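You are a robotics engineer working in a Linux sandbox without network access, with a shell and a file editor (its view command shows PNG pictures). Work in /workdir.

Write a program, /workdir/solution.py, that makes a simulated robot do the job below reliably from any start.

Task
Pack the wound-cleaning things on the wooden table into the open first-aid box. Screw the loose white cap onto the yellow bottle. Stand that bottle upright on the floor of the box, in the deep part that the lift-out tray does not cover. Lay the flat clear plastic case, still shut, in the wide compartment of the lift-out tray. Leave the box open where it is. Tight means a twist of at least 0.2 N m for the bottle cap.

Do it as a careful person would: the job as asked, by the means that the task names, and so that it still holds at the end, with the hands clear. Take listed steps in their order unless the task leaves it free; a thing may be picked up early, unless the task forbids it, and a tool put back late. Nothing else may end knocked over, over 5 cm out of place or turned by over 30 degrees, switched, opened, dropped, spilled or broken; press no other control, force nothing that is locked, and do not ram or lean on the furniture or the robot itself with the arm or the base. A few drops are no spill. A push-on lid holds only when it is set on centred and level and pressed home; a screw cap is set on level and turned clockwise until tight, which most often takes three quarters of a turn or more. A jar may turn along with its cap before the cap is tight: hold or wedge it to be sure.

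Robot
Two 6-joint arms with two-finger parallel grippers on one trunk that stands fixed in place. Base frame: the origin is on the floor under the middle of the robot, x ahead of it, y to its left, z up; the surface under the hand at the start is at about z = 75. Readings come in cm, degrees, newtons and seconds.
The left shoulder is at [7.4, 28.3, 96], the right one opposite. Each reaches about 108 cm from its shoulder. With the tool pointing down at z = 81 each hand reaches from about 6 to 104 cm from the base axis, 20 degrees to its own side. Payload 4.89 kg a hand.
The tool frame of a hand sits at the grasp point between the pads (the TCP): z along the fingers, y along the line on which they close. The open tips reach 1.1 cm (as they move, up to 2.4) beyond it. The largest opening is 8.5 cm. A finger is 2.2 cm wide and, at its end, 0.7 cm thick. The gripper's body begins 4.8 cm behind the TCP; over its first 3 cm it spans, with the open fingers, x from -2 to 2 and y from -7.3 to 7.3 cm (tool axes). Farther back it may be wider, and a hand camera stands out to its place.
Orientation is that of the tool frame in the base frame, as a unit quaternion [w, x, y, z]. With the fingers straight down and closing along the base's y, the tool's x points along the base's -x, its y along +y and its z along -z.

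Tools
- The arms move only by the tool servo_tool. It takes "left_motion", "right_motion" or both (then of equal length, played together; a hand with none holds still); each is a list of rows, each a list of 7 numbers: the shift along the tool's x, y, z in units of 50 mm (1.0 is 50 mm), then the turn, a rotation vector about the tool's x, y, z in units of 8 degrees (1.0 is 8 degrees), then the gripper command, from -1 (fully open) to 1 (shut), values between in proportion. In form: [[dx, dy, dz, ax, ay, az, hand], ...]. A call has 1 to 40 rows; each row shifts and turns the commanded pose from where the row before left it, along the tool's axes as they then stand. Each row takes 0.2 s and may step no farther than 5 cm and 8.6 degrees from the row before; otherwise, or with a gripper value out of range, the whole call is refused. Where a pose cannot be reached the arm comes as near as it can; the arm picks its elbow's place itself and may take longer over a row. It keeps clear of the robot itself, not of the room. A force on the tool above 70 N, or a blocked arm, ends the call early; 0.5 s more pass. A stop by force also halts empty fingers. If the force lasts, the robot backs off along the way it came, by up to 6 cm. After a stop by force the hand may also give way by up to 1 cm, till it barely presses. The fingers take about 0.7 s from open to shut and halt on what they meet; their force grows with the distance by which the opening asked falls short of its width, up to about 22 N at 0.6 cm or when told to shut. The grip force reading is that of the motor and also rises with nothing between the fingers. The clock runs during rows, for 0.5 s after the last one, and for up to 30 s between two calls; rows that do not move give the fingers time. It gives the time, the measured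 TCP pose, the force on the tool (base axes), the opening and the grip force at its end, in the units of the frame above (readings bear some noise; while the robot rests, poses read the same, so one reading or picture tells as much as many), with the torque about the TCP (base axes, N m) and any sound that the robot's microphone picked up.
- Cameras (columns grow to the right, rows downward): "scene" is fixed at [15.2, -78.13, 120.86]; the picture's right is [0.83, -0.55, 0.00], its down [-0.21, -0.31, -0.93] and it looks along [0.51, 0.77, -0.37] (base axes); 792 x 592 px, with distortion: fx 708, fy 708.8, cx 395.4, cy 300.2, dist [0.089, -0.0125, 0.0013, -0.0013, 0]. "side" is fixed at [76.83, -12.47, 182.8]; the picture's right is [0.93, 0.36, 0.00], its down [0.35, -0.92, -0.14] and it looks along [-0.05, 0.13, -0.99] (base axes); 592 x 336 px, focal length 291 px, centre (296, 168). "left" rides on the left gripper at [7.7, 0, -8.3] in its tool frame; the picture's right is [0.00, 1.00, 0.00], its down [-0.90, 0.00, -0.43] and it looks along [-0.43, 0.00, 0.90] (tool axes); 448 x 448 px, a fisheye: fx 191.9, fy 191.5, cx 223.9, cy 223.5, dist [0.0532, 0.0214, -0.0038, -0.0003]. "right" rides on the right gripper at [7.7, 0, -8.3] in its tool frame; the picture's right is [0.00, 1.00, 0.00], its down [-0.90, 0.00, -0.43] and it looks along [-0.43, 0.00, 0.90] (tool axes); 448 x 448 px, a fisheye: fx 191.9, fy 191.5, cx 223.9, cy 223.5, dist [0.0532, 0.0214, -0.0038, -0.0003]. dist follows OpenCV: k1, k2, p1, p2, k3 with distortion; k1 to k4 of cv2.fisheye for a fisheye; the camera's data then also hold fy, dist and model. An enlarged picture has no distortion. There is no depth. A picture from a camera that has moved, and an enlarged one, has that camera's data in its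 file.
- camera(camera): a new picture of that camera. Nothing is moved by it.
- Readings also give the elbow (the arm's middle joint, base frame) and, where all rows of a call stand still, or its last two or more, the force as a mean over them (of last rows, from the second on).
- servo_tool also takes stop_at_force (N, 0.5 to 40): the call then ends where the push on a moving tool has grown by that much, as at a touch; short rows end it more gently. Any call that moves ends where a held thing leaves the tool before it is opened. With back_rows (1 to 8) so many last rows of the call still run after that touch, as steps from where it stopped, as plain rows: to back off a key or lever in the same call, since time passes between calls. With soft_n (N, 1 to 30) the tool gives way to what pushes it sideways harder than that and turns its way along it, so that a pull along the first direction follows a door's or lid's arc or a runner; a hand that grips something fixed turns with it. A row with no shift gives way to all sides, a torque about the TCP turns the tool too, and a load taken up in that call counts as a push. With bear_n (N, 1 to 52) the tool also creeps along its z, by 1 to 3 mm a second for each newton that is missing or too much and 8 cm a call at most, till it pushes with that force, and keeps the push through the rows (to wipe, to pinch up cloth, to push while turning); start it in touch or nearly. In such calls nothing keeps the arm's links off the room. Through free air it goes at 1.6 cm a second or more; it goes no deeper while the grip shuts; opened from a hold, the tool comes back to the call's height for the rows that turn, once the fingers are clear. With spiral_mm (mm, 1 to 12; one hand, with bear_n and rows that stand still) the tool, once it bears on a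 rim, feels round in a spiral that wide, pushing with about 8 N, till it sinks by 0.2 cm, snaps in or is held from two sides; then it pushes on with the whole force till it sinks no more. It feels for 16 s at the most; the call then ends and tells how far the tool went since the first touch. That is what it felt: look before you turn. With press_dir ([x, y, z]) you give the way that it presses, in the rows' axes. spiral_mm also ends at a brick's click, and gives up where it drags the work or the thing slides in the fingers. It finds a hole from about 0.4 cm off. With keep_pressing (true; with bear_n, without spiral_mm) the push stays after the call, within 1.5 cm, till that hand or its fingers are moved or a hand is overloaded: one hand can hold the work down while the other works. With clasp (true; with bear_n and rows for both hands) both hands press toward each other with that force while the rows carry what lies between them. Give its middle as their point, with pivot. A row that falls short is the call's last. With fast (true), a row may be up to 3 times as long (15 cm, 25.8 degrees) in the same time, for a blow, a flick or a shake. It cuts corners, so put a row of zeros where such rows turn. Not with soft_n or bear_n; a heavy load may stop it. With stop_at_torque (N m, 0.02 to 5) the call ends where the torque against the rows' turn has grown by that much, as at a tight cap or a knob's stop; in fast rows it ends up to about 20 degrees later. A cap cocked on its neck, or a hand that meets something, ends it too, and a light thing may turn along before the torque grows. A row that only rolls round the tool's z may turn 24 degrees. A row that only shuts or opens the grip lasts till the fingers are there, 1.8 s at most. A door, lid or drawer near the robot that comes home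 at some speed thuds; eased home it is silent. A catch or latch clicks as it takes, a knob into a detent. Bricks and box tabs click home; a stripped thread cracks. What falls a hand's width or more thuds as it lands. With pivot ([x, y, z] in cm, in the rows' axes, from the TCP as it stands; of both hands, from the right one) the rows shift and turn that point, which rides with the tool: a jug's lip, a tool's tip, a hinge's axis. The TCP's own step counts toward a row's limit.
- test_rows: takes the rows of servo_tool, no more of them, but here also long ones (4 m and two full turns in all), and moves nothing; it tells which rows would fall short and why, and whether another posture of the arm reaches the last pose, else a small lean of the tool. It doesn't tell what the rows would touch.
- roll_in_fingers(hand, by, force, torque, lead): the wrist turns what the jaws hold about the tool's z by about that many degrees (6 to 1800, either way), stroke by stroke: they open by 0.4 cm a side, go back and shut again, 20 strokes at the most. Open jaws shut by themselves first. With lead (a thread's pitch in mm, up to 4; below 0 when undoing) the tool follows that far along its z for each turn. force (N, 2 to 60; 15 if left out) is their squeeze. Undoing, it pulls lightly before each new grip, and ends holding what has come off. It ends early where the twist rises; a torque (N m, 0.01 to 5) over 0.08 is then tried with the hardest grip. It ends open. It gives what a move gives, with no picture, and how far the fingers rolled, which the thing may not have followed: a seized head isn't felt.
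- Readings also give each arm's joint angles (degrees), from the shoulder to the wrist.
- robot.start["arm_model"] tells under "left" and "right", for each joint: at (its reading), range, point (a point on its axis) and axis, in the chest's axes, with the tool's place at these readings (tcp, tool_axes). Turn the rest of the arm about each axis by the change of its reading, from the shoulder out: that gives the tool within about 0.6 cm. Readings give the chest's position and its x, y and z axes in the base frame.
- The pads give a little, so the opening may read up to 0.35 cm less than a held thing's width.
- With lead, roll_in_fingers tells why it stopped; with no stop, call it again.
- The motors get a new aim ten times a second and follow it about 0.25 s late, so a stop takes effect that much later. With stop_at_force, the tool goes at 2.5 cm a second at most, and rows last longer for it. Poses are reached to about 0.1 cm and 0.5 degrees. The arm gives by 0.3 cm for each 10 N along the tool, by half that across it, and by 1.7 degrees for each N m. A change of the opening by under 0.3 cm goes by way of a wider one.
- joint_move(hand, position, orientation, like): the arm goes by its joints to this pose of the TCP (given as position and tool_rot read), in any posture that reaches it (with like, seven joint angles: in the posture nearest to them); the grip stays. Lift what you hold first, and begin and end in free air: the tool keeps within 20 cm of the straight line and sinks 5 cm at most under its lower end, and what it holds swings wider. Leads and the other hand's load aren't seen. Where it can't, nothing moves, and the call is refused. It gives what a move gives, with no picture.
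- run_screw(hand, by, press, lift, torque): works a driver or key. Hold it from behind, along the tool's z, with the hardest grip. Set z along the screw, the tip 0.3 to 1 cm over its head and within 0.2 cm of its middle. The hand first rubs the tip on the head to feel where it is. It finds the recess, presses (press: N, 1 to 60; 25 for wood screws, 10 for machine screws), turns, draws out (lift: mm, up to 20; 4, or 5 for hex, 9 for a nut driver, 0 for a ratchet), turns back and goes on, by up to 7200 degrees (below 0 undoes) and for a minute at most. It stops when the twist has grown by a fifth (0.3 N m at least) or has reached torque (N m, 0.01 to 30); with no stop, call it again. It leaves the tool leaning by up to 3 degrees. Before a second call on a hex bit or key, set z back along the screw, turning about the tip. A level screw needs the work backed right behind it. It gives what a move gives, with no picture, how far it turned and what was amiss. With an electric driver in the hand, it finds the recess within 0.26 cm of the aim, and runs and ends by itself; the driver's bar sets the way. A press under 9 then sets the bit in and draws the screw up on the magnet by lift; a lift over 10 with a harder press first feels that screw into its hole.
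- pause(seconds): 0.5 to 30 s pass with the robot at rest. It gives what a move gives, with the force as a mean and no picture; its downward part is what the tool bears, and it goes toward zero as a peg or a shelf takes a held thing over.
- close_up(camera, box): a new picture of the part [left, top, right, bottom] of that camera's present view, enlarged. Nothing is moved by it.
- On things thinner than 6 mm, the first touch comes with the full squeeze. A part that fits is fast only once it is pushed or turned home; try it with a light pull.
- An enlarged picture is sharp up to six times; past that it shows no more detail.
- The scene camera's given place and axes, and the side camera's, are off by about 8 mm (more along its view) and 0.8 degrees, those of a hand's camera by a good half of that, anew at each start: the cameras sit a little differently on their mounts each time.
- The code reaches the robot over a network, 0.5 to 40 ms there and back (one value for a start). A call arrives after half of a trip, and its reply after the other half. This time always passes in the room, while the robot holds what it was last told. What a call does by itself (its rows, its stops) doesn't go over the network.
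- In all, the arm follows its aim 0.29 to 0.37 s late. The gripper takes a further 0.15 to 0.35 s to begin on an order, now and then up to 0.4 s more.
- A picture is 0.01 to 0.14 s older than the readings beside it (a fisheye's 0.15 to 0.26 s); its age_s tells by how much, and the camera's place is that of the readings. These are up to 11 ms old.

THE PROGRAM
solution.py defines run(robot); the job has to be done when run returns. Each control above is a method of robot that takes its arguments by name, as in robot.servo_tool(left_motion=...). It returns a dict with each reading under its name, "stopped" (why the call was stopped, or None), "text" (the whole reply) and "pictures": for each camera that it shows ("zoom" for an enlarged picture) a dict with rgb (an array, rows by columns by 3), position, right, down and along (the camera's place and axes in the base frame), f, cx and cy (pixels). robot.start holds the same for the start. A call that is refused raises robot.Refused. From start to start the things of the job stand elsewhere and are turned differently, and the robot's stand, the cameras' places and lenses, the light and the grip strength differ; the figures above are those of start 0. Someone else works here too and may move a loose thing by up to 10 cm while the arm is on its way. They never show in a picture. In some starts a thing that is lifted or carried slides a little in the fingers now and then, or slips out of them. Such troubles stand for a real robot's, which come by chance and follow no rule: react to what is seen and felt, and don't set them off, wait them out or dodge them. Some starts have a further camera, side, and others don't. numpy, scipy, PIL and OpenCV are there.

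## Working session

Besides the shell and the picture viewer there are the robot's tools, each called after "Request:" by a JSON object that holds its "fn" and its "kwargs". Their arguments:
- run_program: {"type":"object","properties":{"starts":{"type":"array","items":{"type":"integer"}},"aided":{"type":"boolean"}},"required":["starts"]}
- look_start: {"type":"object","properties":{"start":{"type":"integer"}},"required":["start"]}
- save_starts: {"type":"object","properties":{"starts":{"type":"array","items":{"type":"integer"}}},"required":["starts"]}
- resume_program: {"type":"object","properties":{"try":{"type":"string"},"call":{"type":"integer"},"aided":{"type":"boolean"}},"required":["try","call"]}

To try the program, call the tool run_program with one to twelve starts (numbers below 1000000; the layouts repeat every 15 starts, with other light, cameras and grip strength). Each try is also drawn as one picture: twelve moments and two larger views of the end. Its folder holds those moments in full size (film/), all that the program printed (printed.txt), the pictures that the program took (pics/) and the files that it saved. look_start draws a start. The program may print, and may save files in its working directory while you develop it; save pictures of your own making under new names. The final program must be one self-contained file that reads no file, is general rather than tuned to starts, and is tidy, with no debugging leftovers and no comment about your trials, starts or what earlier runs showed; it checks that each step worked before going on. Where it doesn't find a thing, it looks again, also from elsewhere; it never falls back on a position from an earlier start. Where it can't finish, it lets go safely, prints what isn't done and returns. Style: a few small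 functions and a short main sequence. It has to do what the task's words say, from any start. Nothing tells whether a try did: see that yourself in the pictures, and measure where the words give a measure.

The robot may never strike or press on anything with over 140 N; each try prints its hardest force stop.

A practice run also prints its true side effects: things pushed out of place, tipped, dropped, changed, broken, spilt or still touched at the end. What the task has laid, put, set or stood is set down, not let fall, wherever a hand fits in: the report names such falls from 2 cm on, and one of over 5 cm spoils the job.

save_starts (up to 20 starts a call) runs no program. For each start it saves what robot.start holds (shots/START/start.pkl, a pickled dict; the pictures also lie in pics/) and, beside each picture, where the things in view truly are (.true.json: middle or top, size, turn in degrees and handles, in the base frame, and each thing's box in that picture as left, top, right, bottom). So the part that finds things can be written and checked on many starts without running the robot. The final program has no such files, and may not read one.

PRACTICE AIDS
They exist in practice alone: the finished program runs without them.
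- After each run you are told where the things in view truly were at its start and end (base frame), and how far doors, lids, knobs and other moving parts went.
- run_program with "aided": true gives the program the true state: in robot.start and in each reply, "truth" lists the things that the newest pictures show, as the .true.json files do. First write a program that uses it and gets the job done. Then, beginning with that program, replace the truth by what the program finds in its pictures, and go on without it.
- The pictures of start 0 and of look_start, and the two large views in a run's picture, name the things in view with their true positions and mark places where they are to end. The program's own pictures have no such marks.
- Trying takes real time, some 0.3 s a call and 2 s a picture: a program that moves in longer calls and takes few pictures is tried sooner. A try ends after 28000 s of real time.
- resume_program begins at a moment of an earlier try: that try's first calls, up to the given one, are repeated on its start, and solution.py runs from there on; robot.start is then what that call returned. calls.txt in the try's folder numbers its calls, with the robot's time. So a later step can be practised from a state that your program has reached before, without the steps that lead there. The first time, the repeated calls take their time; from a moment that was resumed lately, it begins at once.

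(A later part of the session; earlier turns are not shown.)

View /tmp/a.png

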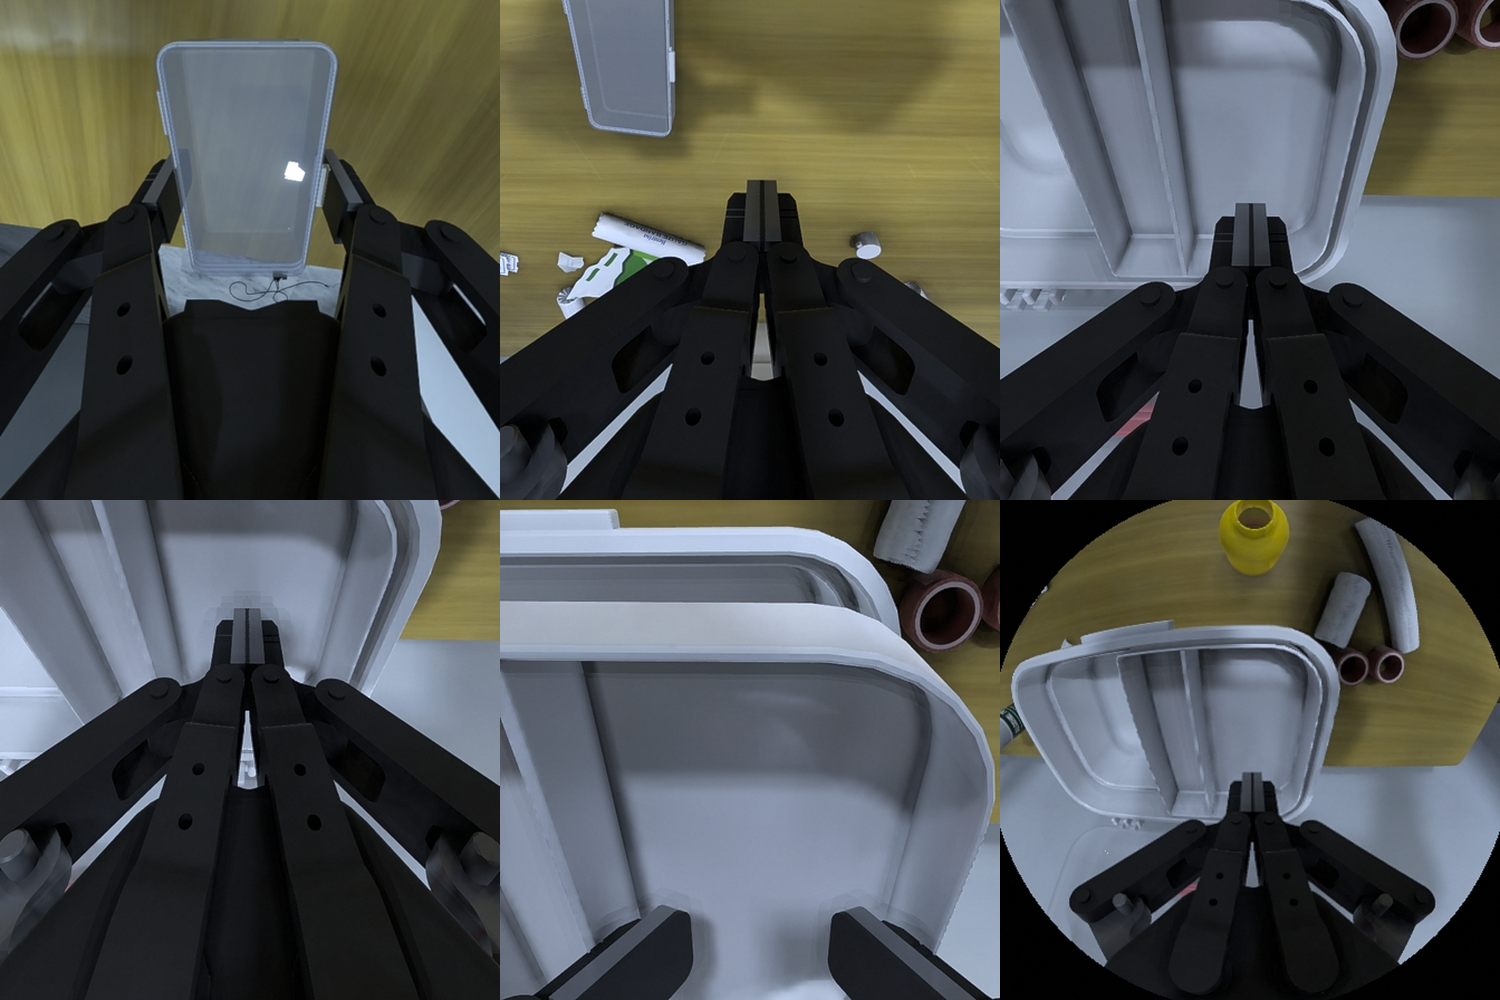

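```bash
cd /workdir; ls; ls runs dev; cat dev/base.py; cat /tmp/e3.py; cat runs/009_start6/log.txt | cut -c1-400
```

```text
dev
pics
runs
shots
solution.py
start0
dev:
base.py
cal.py
cal2.py
cal3.py
fit.py
fix003.pkl
fix004.pkl
fix005.pkl
kin.py
mont.py

runs:
002_start0
003_start0
003_start4
003_start7
003_start8
004_start0
004_start4
004_start7
005_start0
005_start7
006_start0
007_start0
008_start0
009_start6
import numpy as np, cv2, pickle, os
from scipy.spatial.transform import Rotation as Rot
np.set_printoptions(precision=2,suppress=True,linewidth=160)
def down(yaw=0,lean=0):
    return Rot.from_euler('ZY',[yaw,180-lean],degrees=True).as_matrix()
def project(pic,P):
    P=np.atleast_2d(P)-pic['position']
    x,y,z=P@pic['right'],P@pic['down'],P@pic['along']
    if pic.get('model')=='fisheye':
        r=np.hypot(x,y)+1e-9; t=np.arctan2(r,z); k=pic['dist']
        s=t*(1+k[0]*t**2+k[1]*t**4+k[2]*t**6+k[3]*t**8)/r
        x,y=x*s,y*s
    else: x,y=x/z,y/z
    return np.stack([pic['f']*x+pic['cx'],pic.get('fy',pic['f'])*y+pic['cy']],-1)
LOG=open('log.txt','w')
def log(*a): print(*a,file=LOG,flush=True)
CAM=np.array([7.7,0,-8.3])
class Bot:
    def __init__(s,robot):
        s.r=robot; s.last=robot.start; s.grip={'left':-1,'right':-1}; s.log=[]
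    def pose(s,h):
        q=s.last[h+'_tool_rot']
        return np.array(s.last[h+'_position']),Rot.from_quat(q,scalar_first=True).as_matrix()
    def rows(s,h,p,R,step=3.,turn=7.):
        p0,R0=s.pose(h); p=np.array(p,float); R=R0 if R is None else R
        rv=Rot.from_matrix(R0.T@R).as_rotvec()
        n=max(1,int(np.ceil(max(np.linalg.norm(p-p0)/step,np.degrees(np.linalg.norm(rv))/turn))))
        out=[]
        for i in range(n):
            Ri=R0@Rot.from_rotvec(rv*i/n).as_matrix()
            out.append([*map(float,Ri.T@(p-p0)/n/5),*map(float,np.degrees(rv)/n/8),s.grip[h]])
        return out+[[0]*6+[s.grip[h]]]*2
    def servo(s,h,rows,**k):
        for i in range(0,len(rows),40):
            s.last=s.r.servo_tool(**{h+'_motion':rows[i:i+40]},**k)
            if s.last['stopped']: log('STOP',s.last['stopped']); break
        return s.last
    def move(s,h,p,R=None,step=3.,turn=7.,**k):
        s.servo(h,s.rows(h,p,R,step,turn),**k)
        a,b=s.pose(h)
        log(h,'to',np.array(p),'err',a-p,'' if R is None else np.degrees(Rot.from_matrix(b@R.T).as_rotvec()),'F',s.last[h+'_wrist_force'],'T',s.last[h+'_torque'],'gap',s.last[h+'_finger_gap'],s.last[h+'_gripper_force'],'t',s.last['time'])
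    def gap(s,h,cm,n=1):
        s.grip[h]=float(np.clip(1-2*cm/8.5,-1,1)); s.servo(h,[[0]*6+[s.grip[h]]]*n)
        log(h,'gap',cm,'->',s.last[h+'_finger_gap'],s.last[h+'_gripper_force'],'F',s.last[h+'_wrist_force'],'T',s.last[h+'_torque'])
    def cam(s,h,name):
        s.last=s.r.pause(seconds=0.7); pic=s.r.camera(camera=h)['pictures'][h]; s.keep(pic,name); return pic
    def keep(s,pic,name):
        pickle.dump(dict(pic,state={k:v for k,v in s.last.items() if k!='pictures'}),open(name+'.pkl','wb')); cv2.imwrite(name+'.png',pic['rgb'][...,::-1])
    def zoom(s,h,pic,P,half,name):
        u,v=project(pic,P)[0]
        z=s.r.close_up(camera=h,box=[int(u-half),int(v-half),int(u+half),int(v+half)])['pictures']['zoom']
        0 and print(name,[int(u-half),int(v-half),int(u+half),int(v+half)],{k:(v if k!='rgb' else v.shape) for k,v in z.items()})
        s.keep(z,name); return z
def tr(b,*names):
    for t in b.last.get('truth',[]):
        if t['name'] in names and not (t['name']=='bottle cap' and t['centre'][1]<-5 and t['centre'][0]>80): log('      truth',t['name'],t.get('centre'),t.get('yaw'),t.get('tilt'),t.get('foot_top_z'),{k:v for k,v in t.items() if k not in ('name','centre','yaw','tilt','foot_top_z','box','size')})
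def state(b,h,tag=''):
    p,R=b.pose(h); L=b.last
    log(tag,h,p,'yaw %.1f'%np.degrees(np.arctan2(-R[0,1],R[1,1])),'j6',L[h+'_joint angles'][6],'F',L[h+'_wrist_force'],'T',L[h+'_torque'],'gap',L[h+'_finger_gap'],L[h+'_gripper_force'],'t',L['time'],[l[:230] for l in L['text'].split('\n') if not l.startswith(('left','right','chest','time'))])
def run(robot):
    b=Bot(robot); h='left'; N=('clear plastic case','clear case lid','lift-out tray','first-aid box')
    T={t['name']:t for t in robot.start['truth']}
    c=np.array(T['clear plastic case']['centre']); cy=T['clear plastic case']['yaw']; W=np.array([45,10.,0]); G=np.array(T['wide tray well']['top'])
    for g in (8.5,6.5,4.3,2.8):
        b.gap(h,g); b.move(h,(45,30,78.5),down(0,0),4); b.move(h,(45,30,75),down(0,0),0.2,stop_at_force=3); b.servo(h,[[0]*6+[b.grip[h]]]*4,bear_n=3); state(b,h)
        b.move(h,(45,30,79),down(0,0))
    b.move(h,(50,35,100),down(0,0),4); b.gap(h,8.5)
    r='right'; yaw=(cy+90)%180-90
    b.move(r,(*c[:2],90),down(yaw,0),4); b.move(r,(*c[:2],77.5),down(yaw,0)); b.gap(r,0); b.move(r,(*c[:2],84),down(yaw,0)); tr(b,*N)
    p=b.cam(r,'rheld'); b.zoom(r,p,(*c[:2],84),130,'rheld_z')
    b.move(r,W+(0,0,84),down(0,0)); b.move(r,W+(0,0,78.2),down(0,0)); b.move(r,W+(0,0,76.5),down(0,0),.2,stop_at_force=3); b.gap(r,8.5); b.move(r,W+(0,0,92),down(0,0)); b.move(r,(50,-25,100),down(0,0),4); tr(b,*N)
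    R=down(1,12); tip=W+(0,0,76.9)
    b.move(h,tip-R[:,2]*1.8+(0,0,10),R); b.move(h,tip-R[:,2]*1.8,R); b.gap(h,0); tr(b,*N)
    b.move(h,tip-R[:,2]*1.8+(0,0,13),R); p=b.cam(h,'lheld'); b.zoom(h,p,W+(-1,0,90.7),110,'lheld_z'); tr(b,*N)
    g=np.array([G[0],G[1],90])-R[:,2]*1.8
    b.move(h,g,R); b.move(h,g-(0,0,2),R); p=b.cam(h,'lover'); b.zoom(h,p,(G[0]-1,G[1],88),110,'lover_z'); tr(b,*N)
    b.move(h,g-(0,0,7),R,.2,stop_at_force=3); state(b,h); p=b.cam(h,'lin'); b.zoom(h,p,(G[0]-1,G[1],86),110,'lin_z'); tr(b,*N)
    b.move(h,b.pose(h)[0]+(0,0,0.1),R); b.gap(h,7.3); state(b,h); tr(b,*N)
    b.move(h,g+(0,0,3),R); p=b.cam(h,'ldone'); b.zoom(h,p,(G[0],G[1],84),90,'ldone_z'); tr(b,*N); b.cam('scene','scene')
left gap 8.5 -> 8.53 0.1 F [0.1, 0.7, -0.6] T [0.0, -0.03, 0.0]
left to [45.  30.  78.5] err [-0.11 -0.07  0.08] [0. 0. 0.] F [-0.1, 0.1, 0.2] T [0.02, -0.05, -0.04] gap 8.53 0.1 t 4.4
STOP stopped in row 15 (left hand): the force on the tool changed by as much as was asked; the commanded pose now lies on the row's line, as far along as the tool got
left to [45 30 75] err [ 0.12 -0.03  1.09] [0. 0. 0.] F [0.9, 0.1, 1.3] T [-0.03, -0.02, 0.04] gap 8.53 0.6 t 7.9
 left [45.11 29.97 76.09] yaw -0.0 j6 -2.1 F [-0.2, -0.3, 3.9] T [0.01, 0.01, -0.04] gap 8.53 0.0 t 9.4 []
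left to [45 30 79] err [-0.09 -0.02 -0.02] [0. 0. 0.] F [-1.0, -0.5, 1.0] T [-0.05, 0.0, 0.0] gap 8.53 0.1 t 10.6
left gap 6.5 -> 6.52 0.0 F [0.8, 0.3, -0.3] T [-0.01, 0.0, 0.05]
left to [45.  30.  78.5] err [ 0.07  0.02 -0.03] [0. 0. 0.] F [-0.4, 0.9, -0.1] T [-0.01, -0.03, -0.01] gap 6.52 0.1 t 13.2
STOP stopped in row 11 (left hand): the force on the tool changed by as much as was asked; the commanded pose now lies on the row's line, as far along as the tool got
left to [45 30 75] err [0.13 0.08 1.74] [0. 0. 0.] F [0.4, -0.7, 1.0] T [0.02, -0.01, 0.01] gap 6.52 0.0 t 15.9
 left [45.13 30.09 76.74] yaw -0.0 j6 -2.2 F [-1.0, 0.3, 3.0] T [0.02, 0.01, -0.01] gap 6.52 0.0 t 17.4 []
left to [45 30 79] err [ 0.12  0.02 -0.08] [0. 0. 0.] F [-1.0, 0.6, 0.6] T [-0.02, 0.02, 0.0] gap 6.52 0.1 t 18.7
left gap 4.3 -> 4.3 0.2 F [-0.1, 0.0, -0.4] T [-0.01, 0.01, 0.02]
left to [45.  30.  78.5] err [-0.02 -0.02  0.03] [0. 0. 0.] F [0.1, -0.8, -0.3] T [-0.04, -0.02, 0.0] gap 4.3 0.0 t 21.2
STOP stopped in row 9 (left hand): the force on the tool changed by as much as was asked; the commanded pose now lies on the row's line, as far along as the tool got
left to [45 30 75] err [-0.1  -0.1   2.19] [0. 0. 0.] F [0.0, 0.8, 0.5] T [0.03, -0.02, 0.01] gap 4.3 0.1 t 23.6
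 left [44.91 29.9  77.19] yaw -0.0 j6 -2.0 F [0.0, -0.6, 2.6] T [0.0, 0.01, 0.0] gap 4.3 0.0 t 25.0 []
left to [45 30 79] err [ 0.01 -0.07  0.04] [0. 0. 0.] F [-0.1, 0.2, 0.3] T [0.03, 0.02, 0.03] gap 4.3 0.0 t 26.3
left gap 2.8 -> 2.83 0.1 F [0.0, 0.5, 0.7] T [-0.01, -0.02, -0.05]
left to [45.  30.  78.5] err [-0.05  0.03 -0.07] [0. 0. 0.] F [0.6, -0.4, -0.9] T [-0.03, -0.01, 0.01] gap 2.83 0.1 t 28.9
STOP stopped in row 8 (left hand): the force on the tool changed by as much as was asked; the commanded pose now lies on the row's line, as far along as the tool got
left to [45 30 75] err [0.01 0.12 2.37] [0. 0. 0.] F [0.3, 0.3, 0.0] T [-0.02, -0.01, 0.02] gap 2.83 0.0 t 31.0
 left [45.01 30.11 77.37] yaw -0.0 j6 -2.2 F [-0.3, -1.6, 1.8] T [0.02, 0.01, -0.05] gap 2.83 0.1 t 32.5 []
left to [45 30 79] err [-0.05  0.02 -0.04] [0. 0. 0.] F [0.3, 1.1, -0.3] T [0.03, 0.02, 0.02] gap 2.83 0.1 t 33.7
left to [ 50  35 100] err [-0.15 -0.01  0.12] [0. 0. 0.] F [0.6, -0.3, -0.1] T [-0.01, -0.01, 0.06] gap 2.83 0.0 t 36.0
left gap 8.5 -> 8.51 0.2 F [0.4, -0.3, 0.5] T [0.02, -0.01, 0.0]
right to [ 61.  -41.6  90. ] err [ 0.06 -0.04  0.  ] [ 0.07  0.09 -0.07] F [-0.1, -0.1, -0.6] T [-0.01, 0.02, 0.02] gap 8.53 0.1 t 41.1
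right to [ 61.  -41.6  77.5] err [-0.01 -0.1  -0.07] [0.07 0.09 0.02] F [-0.5, -0.4, -0.8] T [-0.04, 0.01, 0.0] gap 8.53 0.1 t 43.2
right gap 0 -> 6.57 34.8 F [0.7, -0.1, -0.4] T [0.01, 0.01, 0.01]
right to [ 61.  -41.6  84. ] err [-0.02  0.21  0.11] [0.07 0.09 0.02] F [-0.8, 0.4, 0.4] T [0.03, 0.0, -0.01] gap 6.57 34.3 t 47.0
      truth clear plastic case [60.8, -41.3, 82.8] 102.0 0 [81.7, 84.0] {}
      truth clear case lid [60.8, -41.3, 84.4] None None None {'handles': [[64.1, -40.6, 84.1]], 'moves': 'turns', 'axis': [0.21, -0.98, 0.0], 'pivot': [57.7, -42.0, 84.0], 'now': -0.0, 'shut_open': [0.0, 95.0]}
STOP stopped in row 20 (right hand): the held thing left the tool; the commanded pose is now the measured one
right to [45. 10. 84.] err [-0.05 -0.1  -0.38] [-0.46 -0.23 -0.23] F [0.8, -0.7, 0.0] T [0.05, 0.01, -0.03] gap 0.01 28.3 t 53.3
right to [45.  10.  78.2] err [-0.02 -0.02 -0.09] [ 0.34 -0.11 -0.23] F [1.0, 0.2, 0.4] T [-0.03, 0.03, -0.02] gap 0.01 27.5 t 54.7
STOP stopped in row 7 (right hand): the force on the tool changed by as much as was asked; the commanded pose now lies on the row's line, as far along as the tool got
right to [45.  10.  76.5] err [ 0.   -0.02  0.89] [-0.    0.11  0.34] F [-0.5, 0.3, 1.3] T [-0.01, -0.01, 0.02] gap 0.01 27.5 t 56.7
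right gap 8.5 -> 8.51 0.1 F [-0.1, -0.8, 0.0] T [0.0, -0.01, 0.01]
right to [45. 10. 92.] err [-0.1   0.07  0.04] [ 0.11 -0.11 -0.23] F [-0.2, -0.6, 0.0] T [0.01, -0.01, 0.01] gap 8.51 0.0 t 60.4
right to [ 50 -25 100] err [0.09 0.36 0.2 ] [-0.11  0.11  0.34] F [0.2, 0.2, -0.5] T [0.01, 0.03, -0.03] gap 8.51 0.1 t 63.5
      truth clear plastic case [44.5, 0.8, 76.1] 173.0 0 [75.0, 77.3] {}
      truth clear case lid [44.4, 0.8, 77.8] None None None {'handles': [[44.9, 4.1, 77.4]], 'moves': 'turns', 'axis': [0.99, -0.12, 0.0], 'pivot': [44.1, -2.4, 77.3], 'now': -0.0, 'shut_open': [0.0, 95.0]}
left to [44.63  9.99 88.66] err [-0.01  0.05  0.01] [0.21 0.18 0.29] F [0.9, -0.3, -0.6] T [0.01, -0.02, 0.0] gap 8.51 0.1 t 66.6
left to [44.63  9.99 78.66] err [-0.11 -0.09  0.14] [-0.07 -0.29 -0.32] F [-0.2, 0.4, 0.4] T [0.01, 0.0, 0.02] gap 8.51 0.1 t 68.4
left gap 0 -> 0.0 28.3 F [-0.4, -0.5, -0.1] T [0.01, -0.01, 0.0]
      truth clear plastic case [44.5, 0.8, 76.1] 173.0 0 [75.0, 77.3] {}
      truth clear case lid [44.4, 0.8, 77.8] None None None {'handles': [[44.9, 4.1, 77.4]], 'moves': 'turns', 'axis': [0.99, -0.12, 0.0], 'pivot': [44.1, -2.4, 77.3], 'now': -0.0, 'shut_open': [0.0, 95.0]}
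left to [44.63  9.99 91.66] err [ 0.08  0.19 -0.13] [-0.01 -0.06  0.15] F [0.7, 0.0, -0.4] T [0.0, 0.01, 0.01] gap 0.0 28.3 t 72.4
      truth clear plastic case [44.5, 0.8, 76.1] 173.0 0 [75.0, 77.3] {}
      truth clear case lid [44.4, 0.8, 77.8] None None None {'handles': [[44.9, 4.1, 77.4]], 'moves': 'turns', 'axis': [0.99, -0.12, 0.0], 'pivot': [44.1, -2.4, 77.3], 'now': -0.0, 'shut_open': [0.0, 95.0]}
left to [94.93 21.39 91.76] err [ 0.1  -0.14 -0.13] [0.01 0.05 0.04] F [0.2, 0.8, -0.3] T [0.02, -0.01, 0.0] gap 0.0 28.5 t 78.3
left to [94.93 21.39 89.76] err [-0.09 -0.04 -0.04] [ 0.01 -0.06  0.04] F [-0.1, 0.1, -0.9] T [0.02, 0.01, 0.0] gap 0.0 28.4 t 79.6
      truth clear plastic case [44.5, 0.8, 76.1] 173.0 0 [75.0, 77.3] {}
      truth lift-out tray [95.4, 19.4, 83.1] -89.0 0 [81.4, 84.8] {}
      truth first-aid box [95.7, 13.9, 80.2] -89.0 0 [75.0, 85.5] {}
left to [94.93 21.39 84.76] err [ 0.01 -0.07  0.11] [-0.01 -0.06  0.15] F [-0.1, 0.1, -0.1] T [-0.03, 0.01, 0.0] gap 0.0 27.9 t 87.0
 left [94.94 21.32 84.87] yaw 1.2 j6 6.0 F [-0.1, 0.1, -0.1] T [-0.03, 0.01, 0.0] gap 0.0 27.9 t 87.0 []
      truth clear plastic case [44.5, 0.8, 76.1] 173.0 0 [75.0, 77.3] {}
      truth lift-out tray [95.4, 19.4, 83.1] -89.0 0 [81.4, 84.8] {}
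      truth first-aid box [95.7, 13.9, 80.2] -89.0 0 [75.0, 85.5] {}
left to [94.94 21.31 84.98] err [-0.1   0.05 -0.01] [-0.01 -0.06  0.15] F [0.4, 0.2, -0.4] T [0.06, 0.01, 0.04] gap 0.0 28.3 t 89.5
left gap 7.3 -> 7.48 0.2 F [0.1, -0.3, -0.9] T [0.0, 0.01, -0.01]
 left [94.92 21.32 84.93] yaw 1.1 j6 6.0 F [0.1, -0.3, -0.9] T [0.0, 0.01, -0.01] gap 7.48 0.2 t 95.2 []
      truth clear plastic case [44.5, 0.8, 76.1] 173.0 0 [75.0, 77.3] {}
      truth lift-out tray [95.2, 19.2, 83.6] -89.0 1 [81.9, 85.4] {}
      truth first-aid box [95.6, 13.9, 80.2] -89.0 0 [75.0, 85.5] {}
left to [94.93 21.39 94.76] err [-0.22  0.15  0.04] [ 0.04  0.41 -0.3 ] F [0.1, -0.4, 0.0] T [-0.02, -0.01, -0.01] gap 7.48 0.0 t 97.1
      truth clear plastic case [44.5, 0.8, 76.1] 173.0 0 [75.0, 77.3] {}
      truth lift-out tray [95.0, 19.4, 93.4] -89.0 1 [91.7, 95.2] {}
      truth first-aid box [95.6, 13.9, 80.2] -89.0 0 [75.0, 85.5] {}
```

```bash
cd /workdir; cat dev/cal.py dev/cal2.py dev/cal3.py dev/fit.py dev/kin.py dev/mont.py
```

```text
import numpy as np, cv2, pickle, sys, time, itertools
from scipy.spatial.transform import Rotation as Rot
from scipy.optimize import least_squares
np.set_printoptions(precision=3,suppress=True,linewidth=160)
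class View:
    def __init__(s,pic,fix=np.zeros(6)):
        s.pic=pic; s.rgb=pic['rgb']
        A=np.array([pic['right'],pic['down'],pic['along']],float)
        s.pos=np.array(pic['position'])+fix[:3]@A
        s.axes=Rot.from_rotvec(fix[3:],degrees=True).as_matrix()@A
        s.f=np.array([pic['f'],pic.get('fy',pic['f'])]); s.c=np.array([pic['cx'],pic['cy']])
        s.k=pic['dist'] if pic.get('model')=='fisheye' else None
    def project(s,P):
        q=(np.asarray(P)-s.pos)@s.axes.T
        if s.k is None: return q[...,:2]/np.maximum(q[...,2:],1e-3)*s.f+s.c
        r=np.linalg.norm(q[...,:2],axis=-1,keepdims=True)+1e-9; t=np.arctan2(r,q[...,2:]); k=s.k
        return q[...,:2]/r*t*(1+k[0]*t**2+k[1]*t**4+k[2]*t**6+k[3]*t**8)*s.f+s.c
    def rays(s,uv):
        m=(np.asarray(uv,float)-s.c)/s.f
        if s.k is not None:
            m=cv2.fisheye.undistortPoints(m.reshape(-1,1,2),np.eye(3),np.array(s.k)).reshape(m.shape)
        d=np.concatenate([m,np.ones_like(m[...,:1])],-1)@s.axes
        return d/np.linalg.norm(d,axis=-1,keepdims=True)
    def hit(s,uv,z):
        d=s.rays(uv); return s.pos+d*(z-s.pos[2])/d[...,2:]
def grid(x0,x1,y0,y1,res,z):
    X,Y=np.meshgrid(np.arange(x0,x1,res),np.arange(y0,y1,res),indexing='ij')
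    return np.dstack([X,Y,np.full_like(X,z)])
def sample(img,uv,mode=cv2.INTER_LINEAR):
    return cv2.remap(img,uv.astype(np.float32),None,mode)
def load(f): return pickle.load(open(f,'rb'))
if __name__=='__main__':
    rows=[]
    for h in ('left','right'):
        G=grid(35,100,-45,45,0.2,75)
        rows.append(np.hstack([sample(View(p).rgb,View(p).project(G)) for p in [load(f'runs/003_start4/{h}{i}.pkl') for i in (0,1,3,4)]]))
    cv2.imwrite('/tmp/a.png',np.clip(np.vstack(rows)[...,::-1]*1.5,0,255))
import sys; sys.path.insert(0,'/workdir/dev')
from cal import *
def texture(v,G):
    uv=v.project(G)
    g=np.log(sample(v.rgb,uv,cv2.INTER_CUBIC).astype(np.float32).mean(2)+8)
    g=cv2.GaussianBlur(g,(0,0),0.8)-cv2.GaussianBlur(g,(0,0),5)
    ok=(np.linalg.norm(uv-v.c,axis=-1)<200)&(uv[...,1]<250)
    return np.clip(128+300*g,0,255).astype(np.uint8),cv2.erode(ok.astype(np.uint8),np.ones((15,15)))
def matches(a,b,G):
    (A,ma),(B,mb)=texture(a,G),texture(b,G)
    p=cv2.goodFeaturesToTrack(A,300,0.002,5,mask=ma&mb,blockSize=7)
    q,ok,_=cv2.calcOpticalFlowPyrLK(A,B,p,None,winSize=(15,15),maxLevel=2)
    r,ok2,_=cv2.calcOpticalFlowPyrLK(B,A,q,None,winSize=(15,15),maxLevel=2)
    good=[ok[i,0] and ok2[i,0] and np.linalg.norm(r[i]-p[i])<0.5 and cv2.matchTemplate(cv2.getRectSubPix(A,(15,15),p[i,0].tolist()),cv2.getRectSubPix(B,(15,15),q[i,0].tolist()),cv2.TM_CCOEFF_NORMED)[0,0]>0.8 for i in range(len(p))]
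    good=np.array(good,bool); res=G[1,0,0]-G[0,0,0]
    W=lambda m:G[0,0]+np.c_[m[good,0,::-1]*res,np.zeros(good.sum())]
    return a.project(W(p)),b.project(W(q))
def calib(pics):
    G=grid(30,100,-55,50,0.15,75.5)
    M=[(a,b,*matches(View(a),View(b),G)) for a,b in itertools.combinations(pics,2)]
    def f(x):
        out=[]
        for a,b,ua,ub in M:
            A,B=View(a,x),View(b,x); da,db=A.rays(ua),B.rays(ub); n=np.cross(da,db)
            base=B.pos-A.pos; m=np.cross(base,da); m/=np.linalg.norm(m,axis=1,keepdims=True)
            out.append((m*db).sum(1)*192)
        return np.concatenate(out)
    r=least_squares(f,np.zeros(6),loss='soft_l1',f_scale=0.3)
    r=least_squares(f,r.x,loss='cauchy',f_scale=0.2)
    return r.x,len(r.fun),np.median(abs(r.fun)),np.sqrt(np.diag(np.linalg.inv(r.jac.T@r.jac)))*0.2
if __name__=='__main__':
  out={}
  for s in (0,4,7,8):
    for h in ('left','right'):
        pics=[load(f'runs/003_start{s}/{h}{i}.pkl') for i in range(5)]
        r=calib(pics); print(s,h,*r); out[s,h]=r[0]
        print('    with box views' ,calib(pics+[load(f'runs/003_start{s}/box{i}.pkl') for i in (0,1,2,4)])[0]) if h=='left' else 0
        if h=='left':
            T={t['name']:t for t in load(f'runs/003_start{s}/truth.pkl')}
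  pickle.dump(out,open('dev/fix003.pkl','wb'))
import sys; sys.path.insert(0,'/workdir/dev')
from cal2 import *
def calib2(pics,off=0.0):
    e=pics[0]['position']
    G=grid(e[0]-35,e[0]+35,e[1]-40,e[1]+40,0.15,75.3)
    M=[(a,b,*matches(View(a),View(b),G)) for a,b in itertools.combinations(pics,2)]
    def f(x):
        out=[]
        for a,b,ua,ub in M:
            o=x[6:8] if len(x)>6 else off
            out.append((View(b,x[:6]).project(View(a,x[:6]).hit(ua+o,75.3))-ub-o).ravel())
        return np.concatenate(out)
    R=[]
    for n in (6,8):
        r=least_squares(f,np.zeros(n),loss='soft_l1',f_scale=0.3,diff_step=None)
        r=least_squares(f,r.x,loss='cauchy',f_scale=0.2)
        R.append(r); print('     ',r.x,len(r.fun),np.median(abs(r.fun)).round(3),np.sqrt(np.diag(np.linalg.inv(r.jac.T@r.jac)))*0.2)
    return R[0].x
if __name__=='__main__':
  out={}
  for s in (0,7):
    for h in ('left','right'):
        pics=[load(f'runs/005_start{s}/{h}{i}.pkl') for i in range(6)]
        print(s,h); out[s,h]=calib2(pics[:5]); calib2([pics[i] for i in (0,2,3,4)])
  pickle.dump(out,open('dev/fix005.pkl','wb'))
import sys; sys.path.insert(0,'/workdir/dev')
from cal import *
from scipy.ndimage import gaussian_filter1d
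from scipy.spatial import ConvexHull
def pale(v,k=None):
    im=v.rgb.astype(np.float32); y=im[...,:2].mean(2)
    k=np.median(im[...,2]/(y+1)) if k is None else k
    return im[...,2]-k*y
def circle(r,z,n=72):
    t=np.arange(n)*2*np.pi/n; return np.c_[r*np.cos(t),r*np.sin(t),np.full(n,z)]
def rrect(a,b,r,z,n=8):
    P=[]
    for k,(sx,sy) in enumerate([(1,1),(-1,1),(-1,-1),(1,-1)]):
        t=(k+np.linspace(0,1,n))*np.pi/2
        P.append(np.c_[sx*(a/2-r)+r*np.cos(t),sy*(b/2-r)+r*np.sin(t),np.full(n,z)])
    return np.vstack(P)
def place(P,x,y,yaw=0): return P@Rot.from_euler('z',yaw,degrees=True).as_matrix().T+(x,y,0)
def hull_samples(v,P,n=100):
    uv=v.project(P); i=ConvexHull(uv).vertices; j=np.roll(i,-1)
    d=uv[j]-uv[i]; L=np.linalg.norm(d,axis=1); c=np.r_[0,np.cumsum(L)]
    s=(np.arange(n)+.5)/n*c[-1]; e=np.searchsorted(c,s)-1; w=((s-c[e])/L[e])[:,None]
    return i[e],j[e],w,(d[e]/L[e,None])[:,::-1]*(1,-1)
def edges(img,uv,nrm,reach):
    t=np.arange(-reach-2,reach+2.01,0.25)
    g=-gaussian_filter1d(sample(img,uv[:,None]+t[None,:,None]*nrm[:,None]),4,axis=1,order=1)[:,8:-8]
    k=g.argmax(1); return t[8:-8][k],g.max(1)*4
def fit(views,imgs,model,x,reaches=(25,10,4,3),show=None):
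    x=np.array(x,float)
    for reach in reaches:
        D=[]
        for v,img in zip(views,imgs):
            for part,P in enumerate(model(x)):
                i,j,w,n=hull_samples(v,P); uv=v.project(P[i]*(1-w)+P[j]*w)
                t,g=edges(img,uv,n,reach); ok=g>0.3*np.percentile(g,75)
                D.append((v,part,i[ok],j[ok],w[ok],n[ok],(uv+t[:,None]*n)[ok]))
        def f(x):
            M=model(x); return np.concatenate([((v.project(M[k][i]*(1-w)+M[k][j]*w)-q)*n).sum(1) for v,k,i,j,w,n,q in D])
        r=least_squares(f,x,loss='cauchy',f_scale=max(0.7,reach/5)); x=r.x
    if show:
        ims=[]
        for v in views:
            im=cv2.resize(np.clip(v.rgb*1.5,0,255).astype(np.uint8)[...,::-1].copy(),None,fx=1.3,fy=1.3)
            for P in model(x):
                i,j,w,n=hull_samples(v,P)
                for p in v.project(P[i]*(1-w)+P[j]*w): cv2.circle(im,tuple(((p+.5)*1.3).astype(int)),1,(0,0,255),-1)
            ims.append(im)
        cv2.imwrite(show,np.hstack(ims))
    return x,np.median(abs(r.fun))
if __name__=='__main__':
    FIX=load('dev/fix005.pkl')
    for s in (0,7):
        T={t['name']:t for t in load(f'runs/005_start{s}/truth.pkl')}
        c=T['bottle cap']['centre']
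        for fix in (np.zeros(6),FIX[s,'left']):
            V=[View(load(f'runs/005_start{s}/cap{i}_z.pkl'),fix) for i in range(3)]; I=[pale(v) for v in V]
            m=lambda x:[place(np.vstack([circle(x[2],x[3]),circle(x[2],x[4])]),x[0],x[1])]
            print('cap',c,fit(V,I,m,[c[0],c[1],1.42,75,76.8],show='/tmp/c.png'))
            for v,i in zip(V,I): print('    single',fit([v],[i],lambda x:m([*x,1.42,75,76.75]),c[:2]))
        c=T['clear plastic case']
        V=[View(load(f'runs/005_start{s}/case{i}_z.pkl'),FIX[s,'right']) for i in range(3)]; I=[pale(v,0.45) for v in V]
        m=lambda x:[place(np.vstack([rrect(x[3],x[4],x[5],75),rrect(x[6],x[7],x[8],x[9])]),*x[:3])]
        print('case',c['centre'],c['yaw'],fit(V,I,m,[*c['centre'][:2],c['yaw'],12,6,.6,12.4,6.4,.8,77.6],show='/tmp/d.png'))
        c=T['antiseptic bottle']['centre']
        V=[View(load(f'runs/005_start{s}/bot{i}_z.pkl'),FIX[s,'left']) for i in range(3)]; I=[-pale(v) for v in V]
        m=lambda x:[place(np.vstack([circle(x[2],x[3]),circle(x[2],x[4])]),x[0],x[1]),place(np.vstack([circle(x[5],83),circle(x[5],x[6])]),x[0],x[1])]
        print('bottle',c,fit(V,I,m,[c[0],c[1],2.12,75.3,81.3,1.1,84.5],show='/tmp/e.png'))
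    cv2.imwrite('/tmp/a.png',np.vstack([cv2.imread(f'/tmp/{k}.png') for k in 'cde']))
import numpy as np, pickle
from scipy.spatial.transform import Rotation as Rot
from scipy.optimize import least_squares
class Arm:
    def __init__(s, start, hand):
        m=start['arm_model'][hand]; s.m=m
        s.at=np.array(m['at']); s.rng=np.array(m['range']); s.pt=np.array(m['point'])+start['chest position']; s.ax=np.array(m['axis'])
        s.tcp=np.array(m['tcp'])+start['chest position']; s.R=np.array(m['tool_axes']).T
    def fk(s,q,pts=False):
        R=np.eye(3); t=np.zeros(3); P=[]
        for i in range(7):
            P.append(R@s.pt[i]+t)
            if i==2: continue
            r=Rot.from_rotvec(s.ax[i]/np.linalg.norm(s.ax[i])*np.radians(q[i]-s.at[i])).as_matrix()
            t=t+R@(s.pt[i]-r@s.pt[i]); R=R@r
        return (R@s.tcp+t,R@s.R,P) if pts else (R@s.tcp+t,R@s.R)
    def ik(s,p,R,q0=None):
        q0=s.at if q0 is None else np.array(q0)
        idx=[0,1,3,4,5,6]
        def f(x):
            q=q0.copy(); q[idx]=x; a,b=s.fk(q)
            return np.r_[a-p,20*Rot.from_matrix(b@R.T).as_rotvec()]
        r=least_squares(f,q0[idx],bounds=(s.rng[idx,0],s.rng[idx,1]))
        q=q0.copy(); q[idx]=r.x
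        return q,np.linalg.norm(r.fun)
def down(yaw=0,lean=0):
    return Rot.from_euler('ZY',[yaw,180-lean],degrees=True).as_matrix()
if __name__=='__main__':
    np.set_printoptions(precision=1,suppress=True)
    st=pickle.load(open('/workdir/shots/0/start.pkl','rb'))
    L=Arm(st,'left'); Rr=Arm(st,'right')
    print(down(0,20))
    for name,p in [('tray',(95.3,16.4,90)),('tray',(95.3,16.4,85)),('tray',(90.3,21.4,90)),('well',(95.6,3.3,97)),('well',(93,4,97)),('well',(90.6,8.3,97))]:
        for lean in (0,10,15,20,25,30):
            q,e=L.ik(np.array(p),down(0,lean)); print(name,p,lean,q,round(e,2))
    for yaw in (30,45,60,75,90):
        q,e=Rr.ik(np.array([55,10,80]),down(yaw,80)); print('hold',yaw,q,round(e,2),np.array(Rr.fk(q,True)[2])[3:].round(0).tolist())
import sys
from PIL import Image
def mont(files,out,cols=3,size=520):
    rows=(len(files)+cols-1)//cols
    M=Image.new('RGB',(cols*size,rows*size))
    for i,f in enumerate(files):
        im=Image.open(f).convert('RGB'); k=size/max(im.size); im=im.resize((int(im.width*k),int(im.height*k)),Image.LANCZOS)
        M.paste(im,((i%cols)*size,(i//cols)*size))
    M.save(out)
if __name__=='__main__':
    mont(sys.argv[3:],'/tmp/a.png',int(sys.argv[1]),int(sys.argv[2]))
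```

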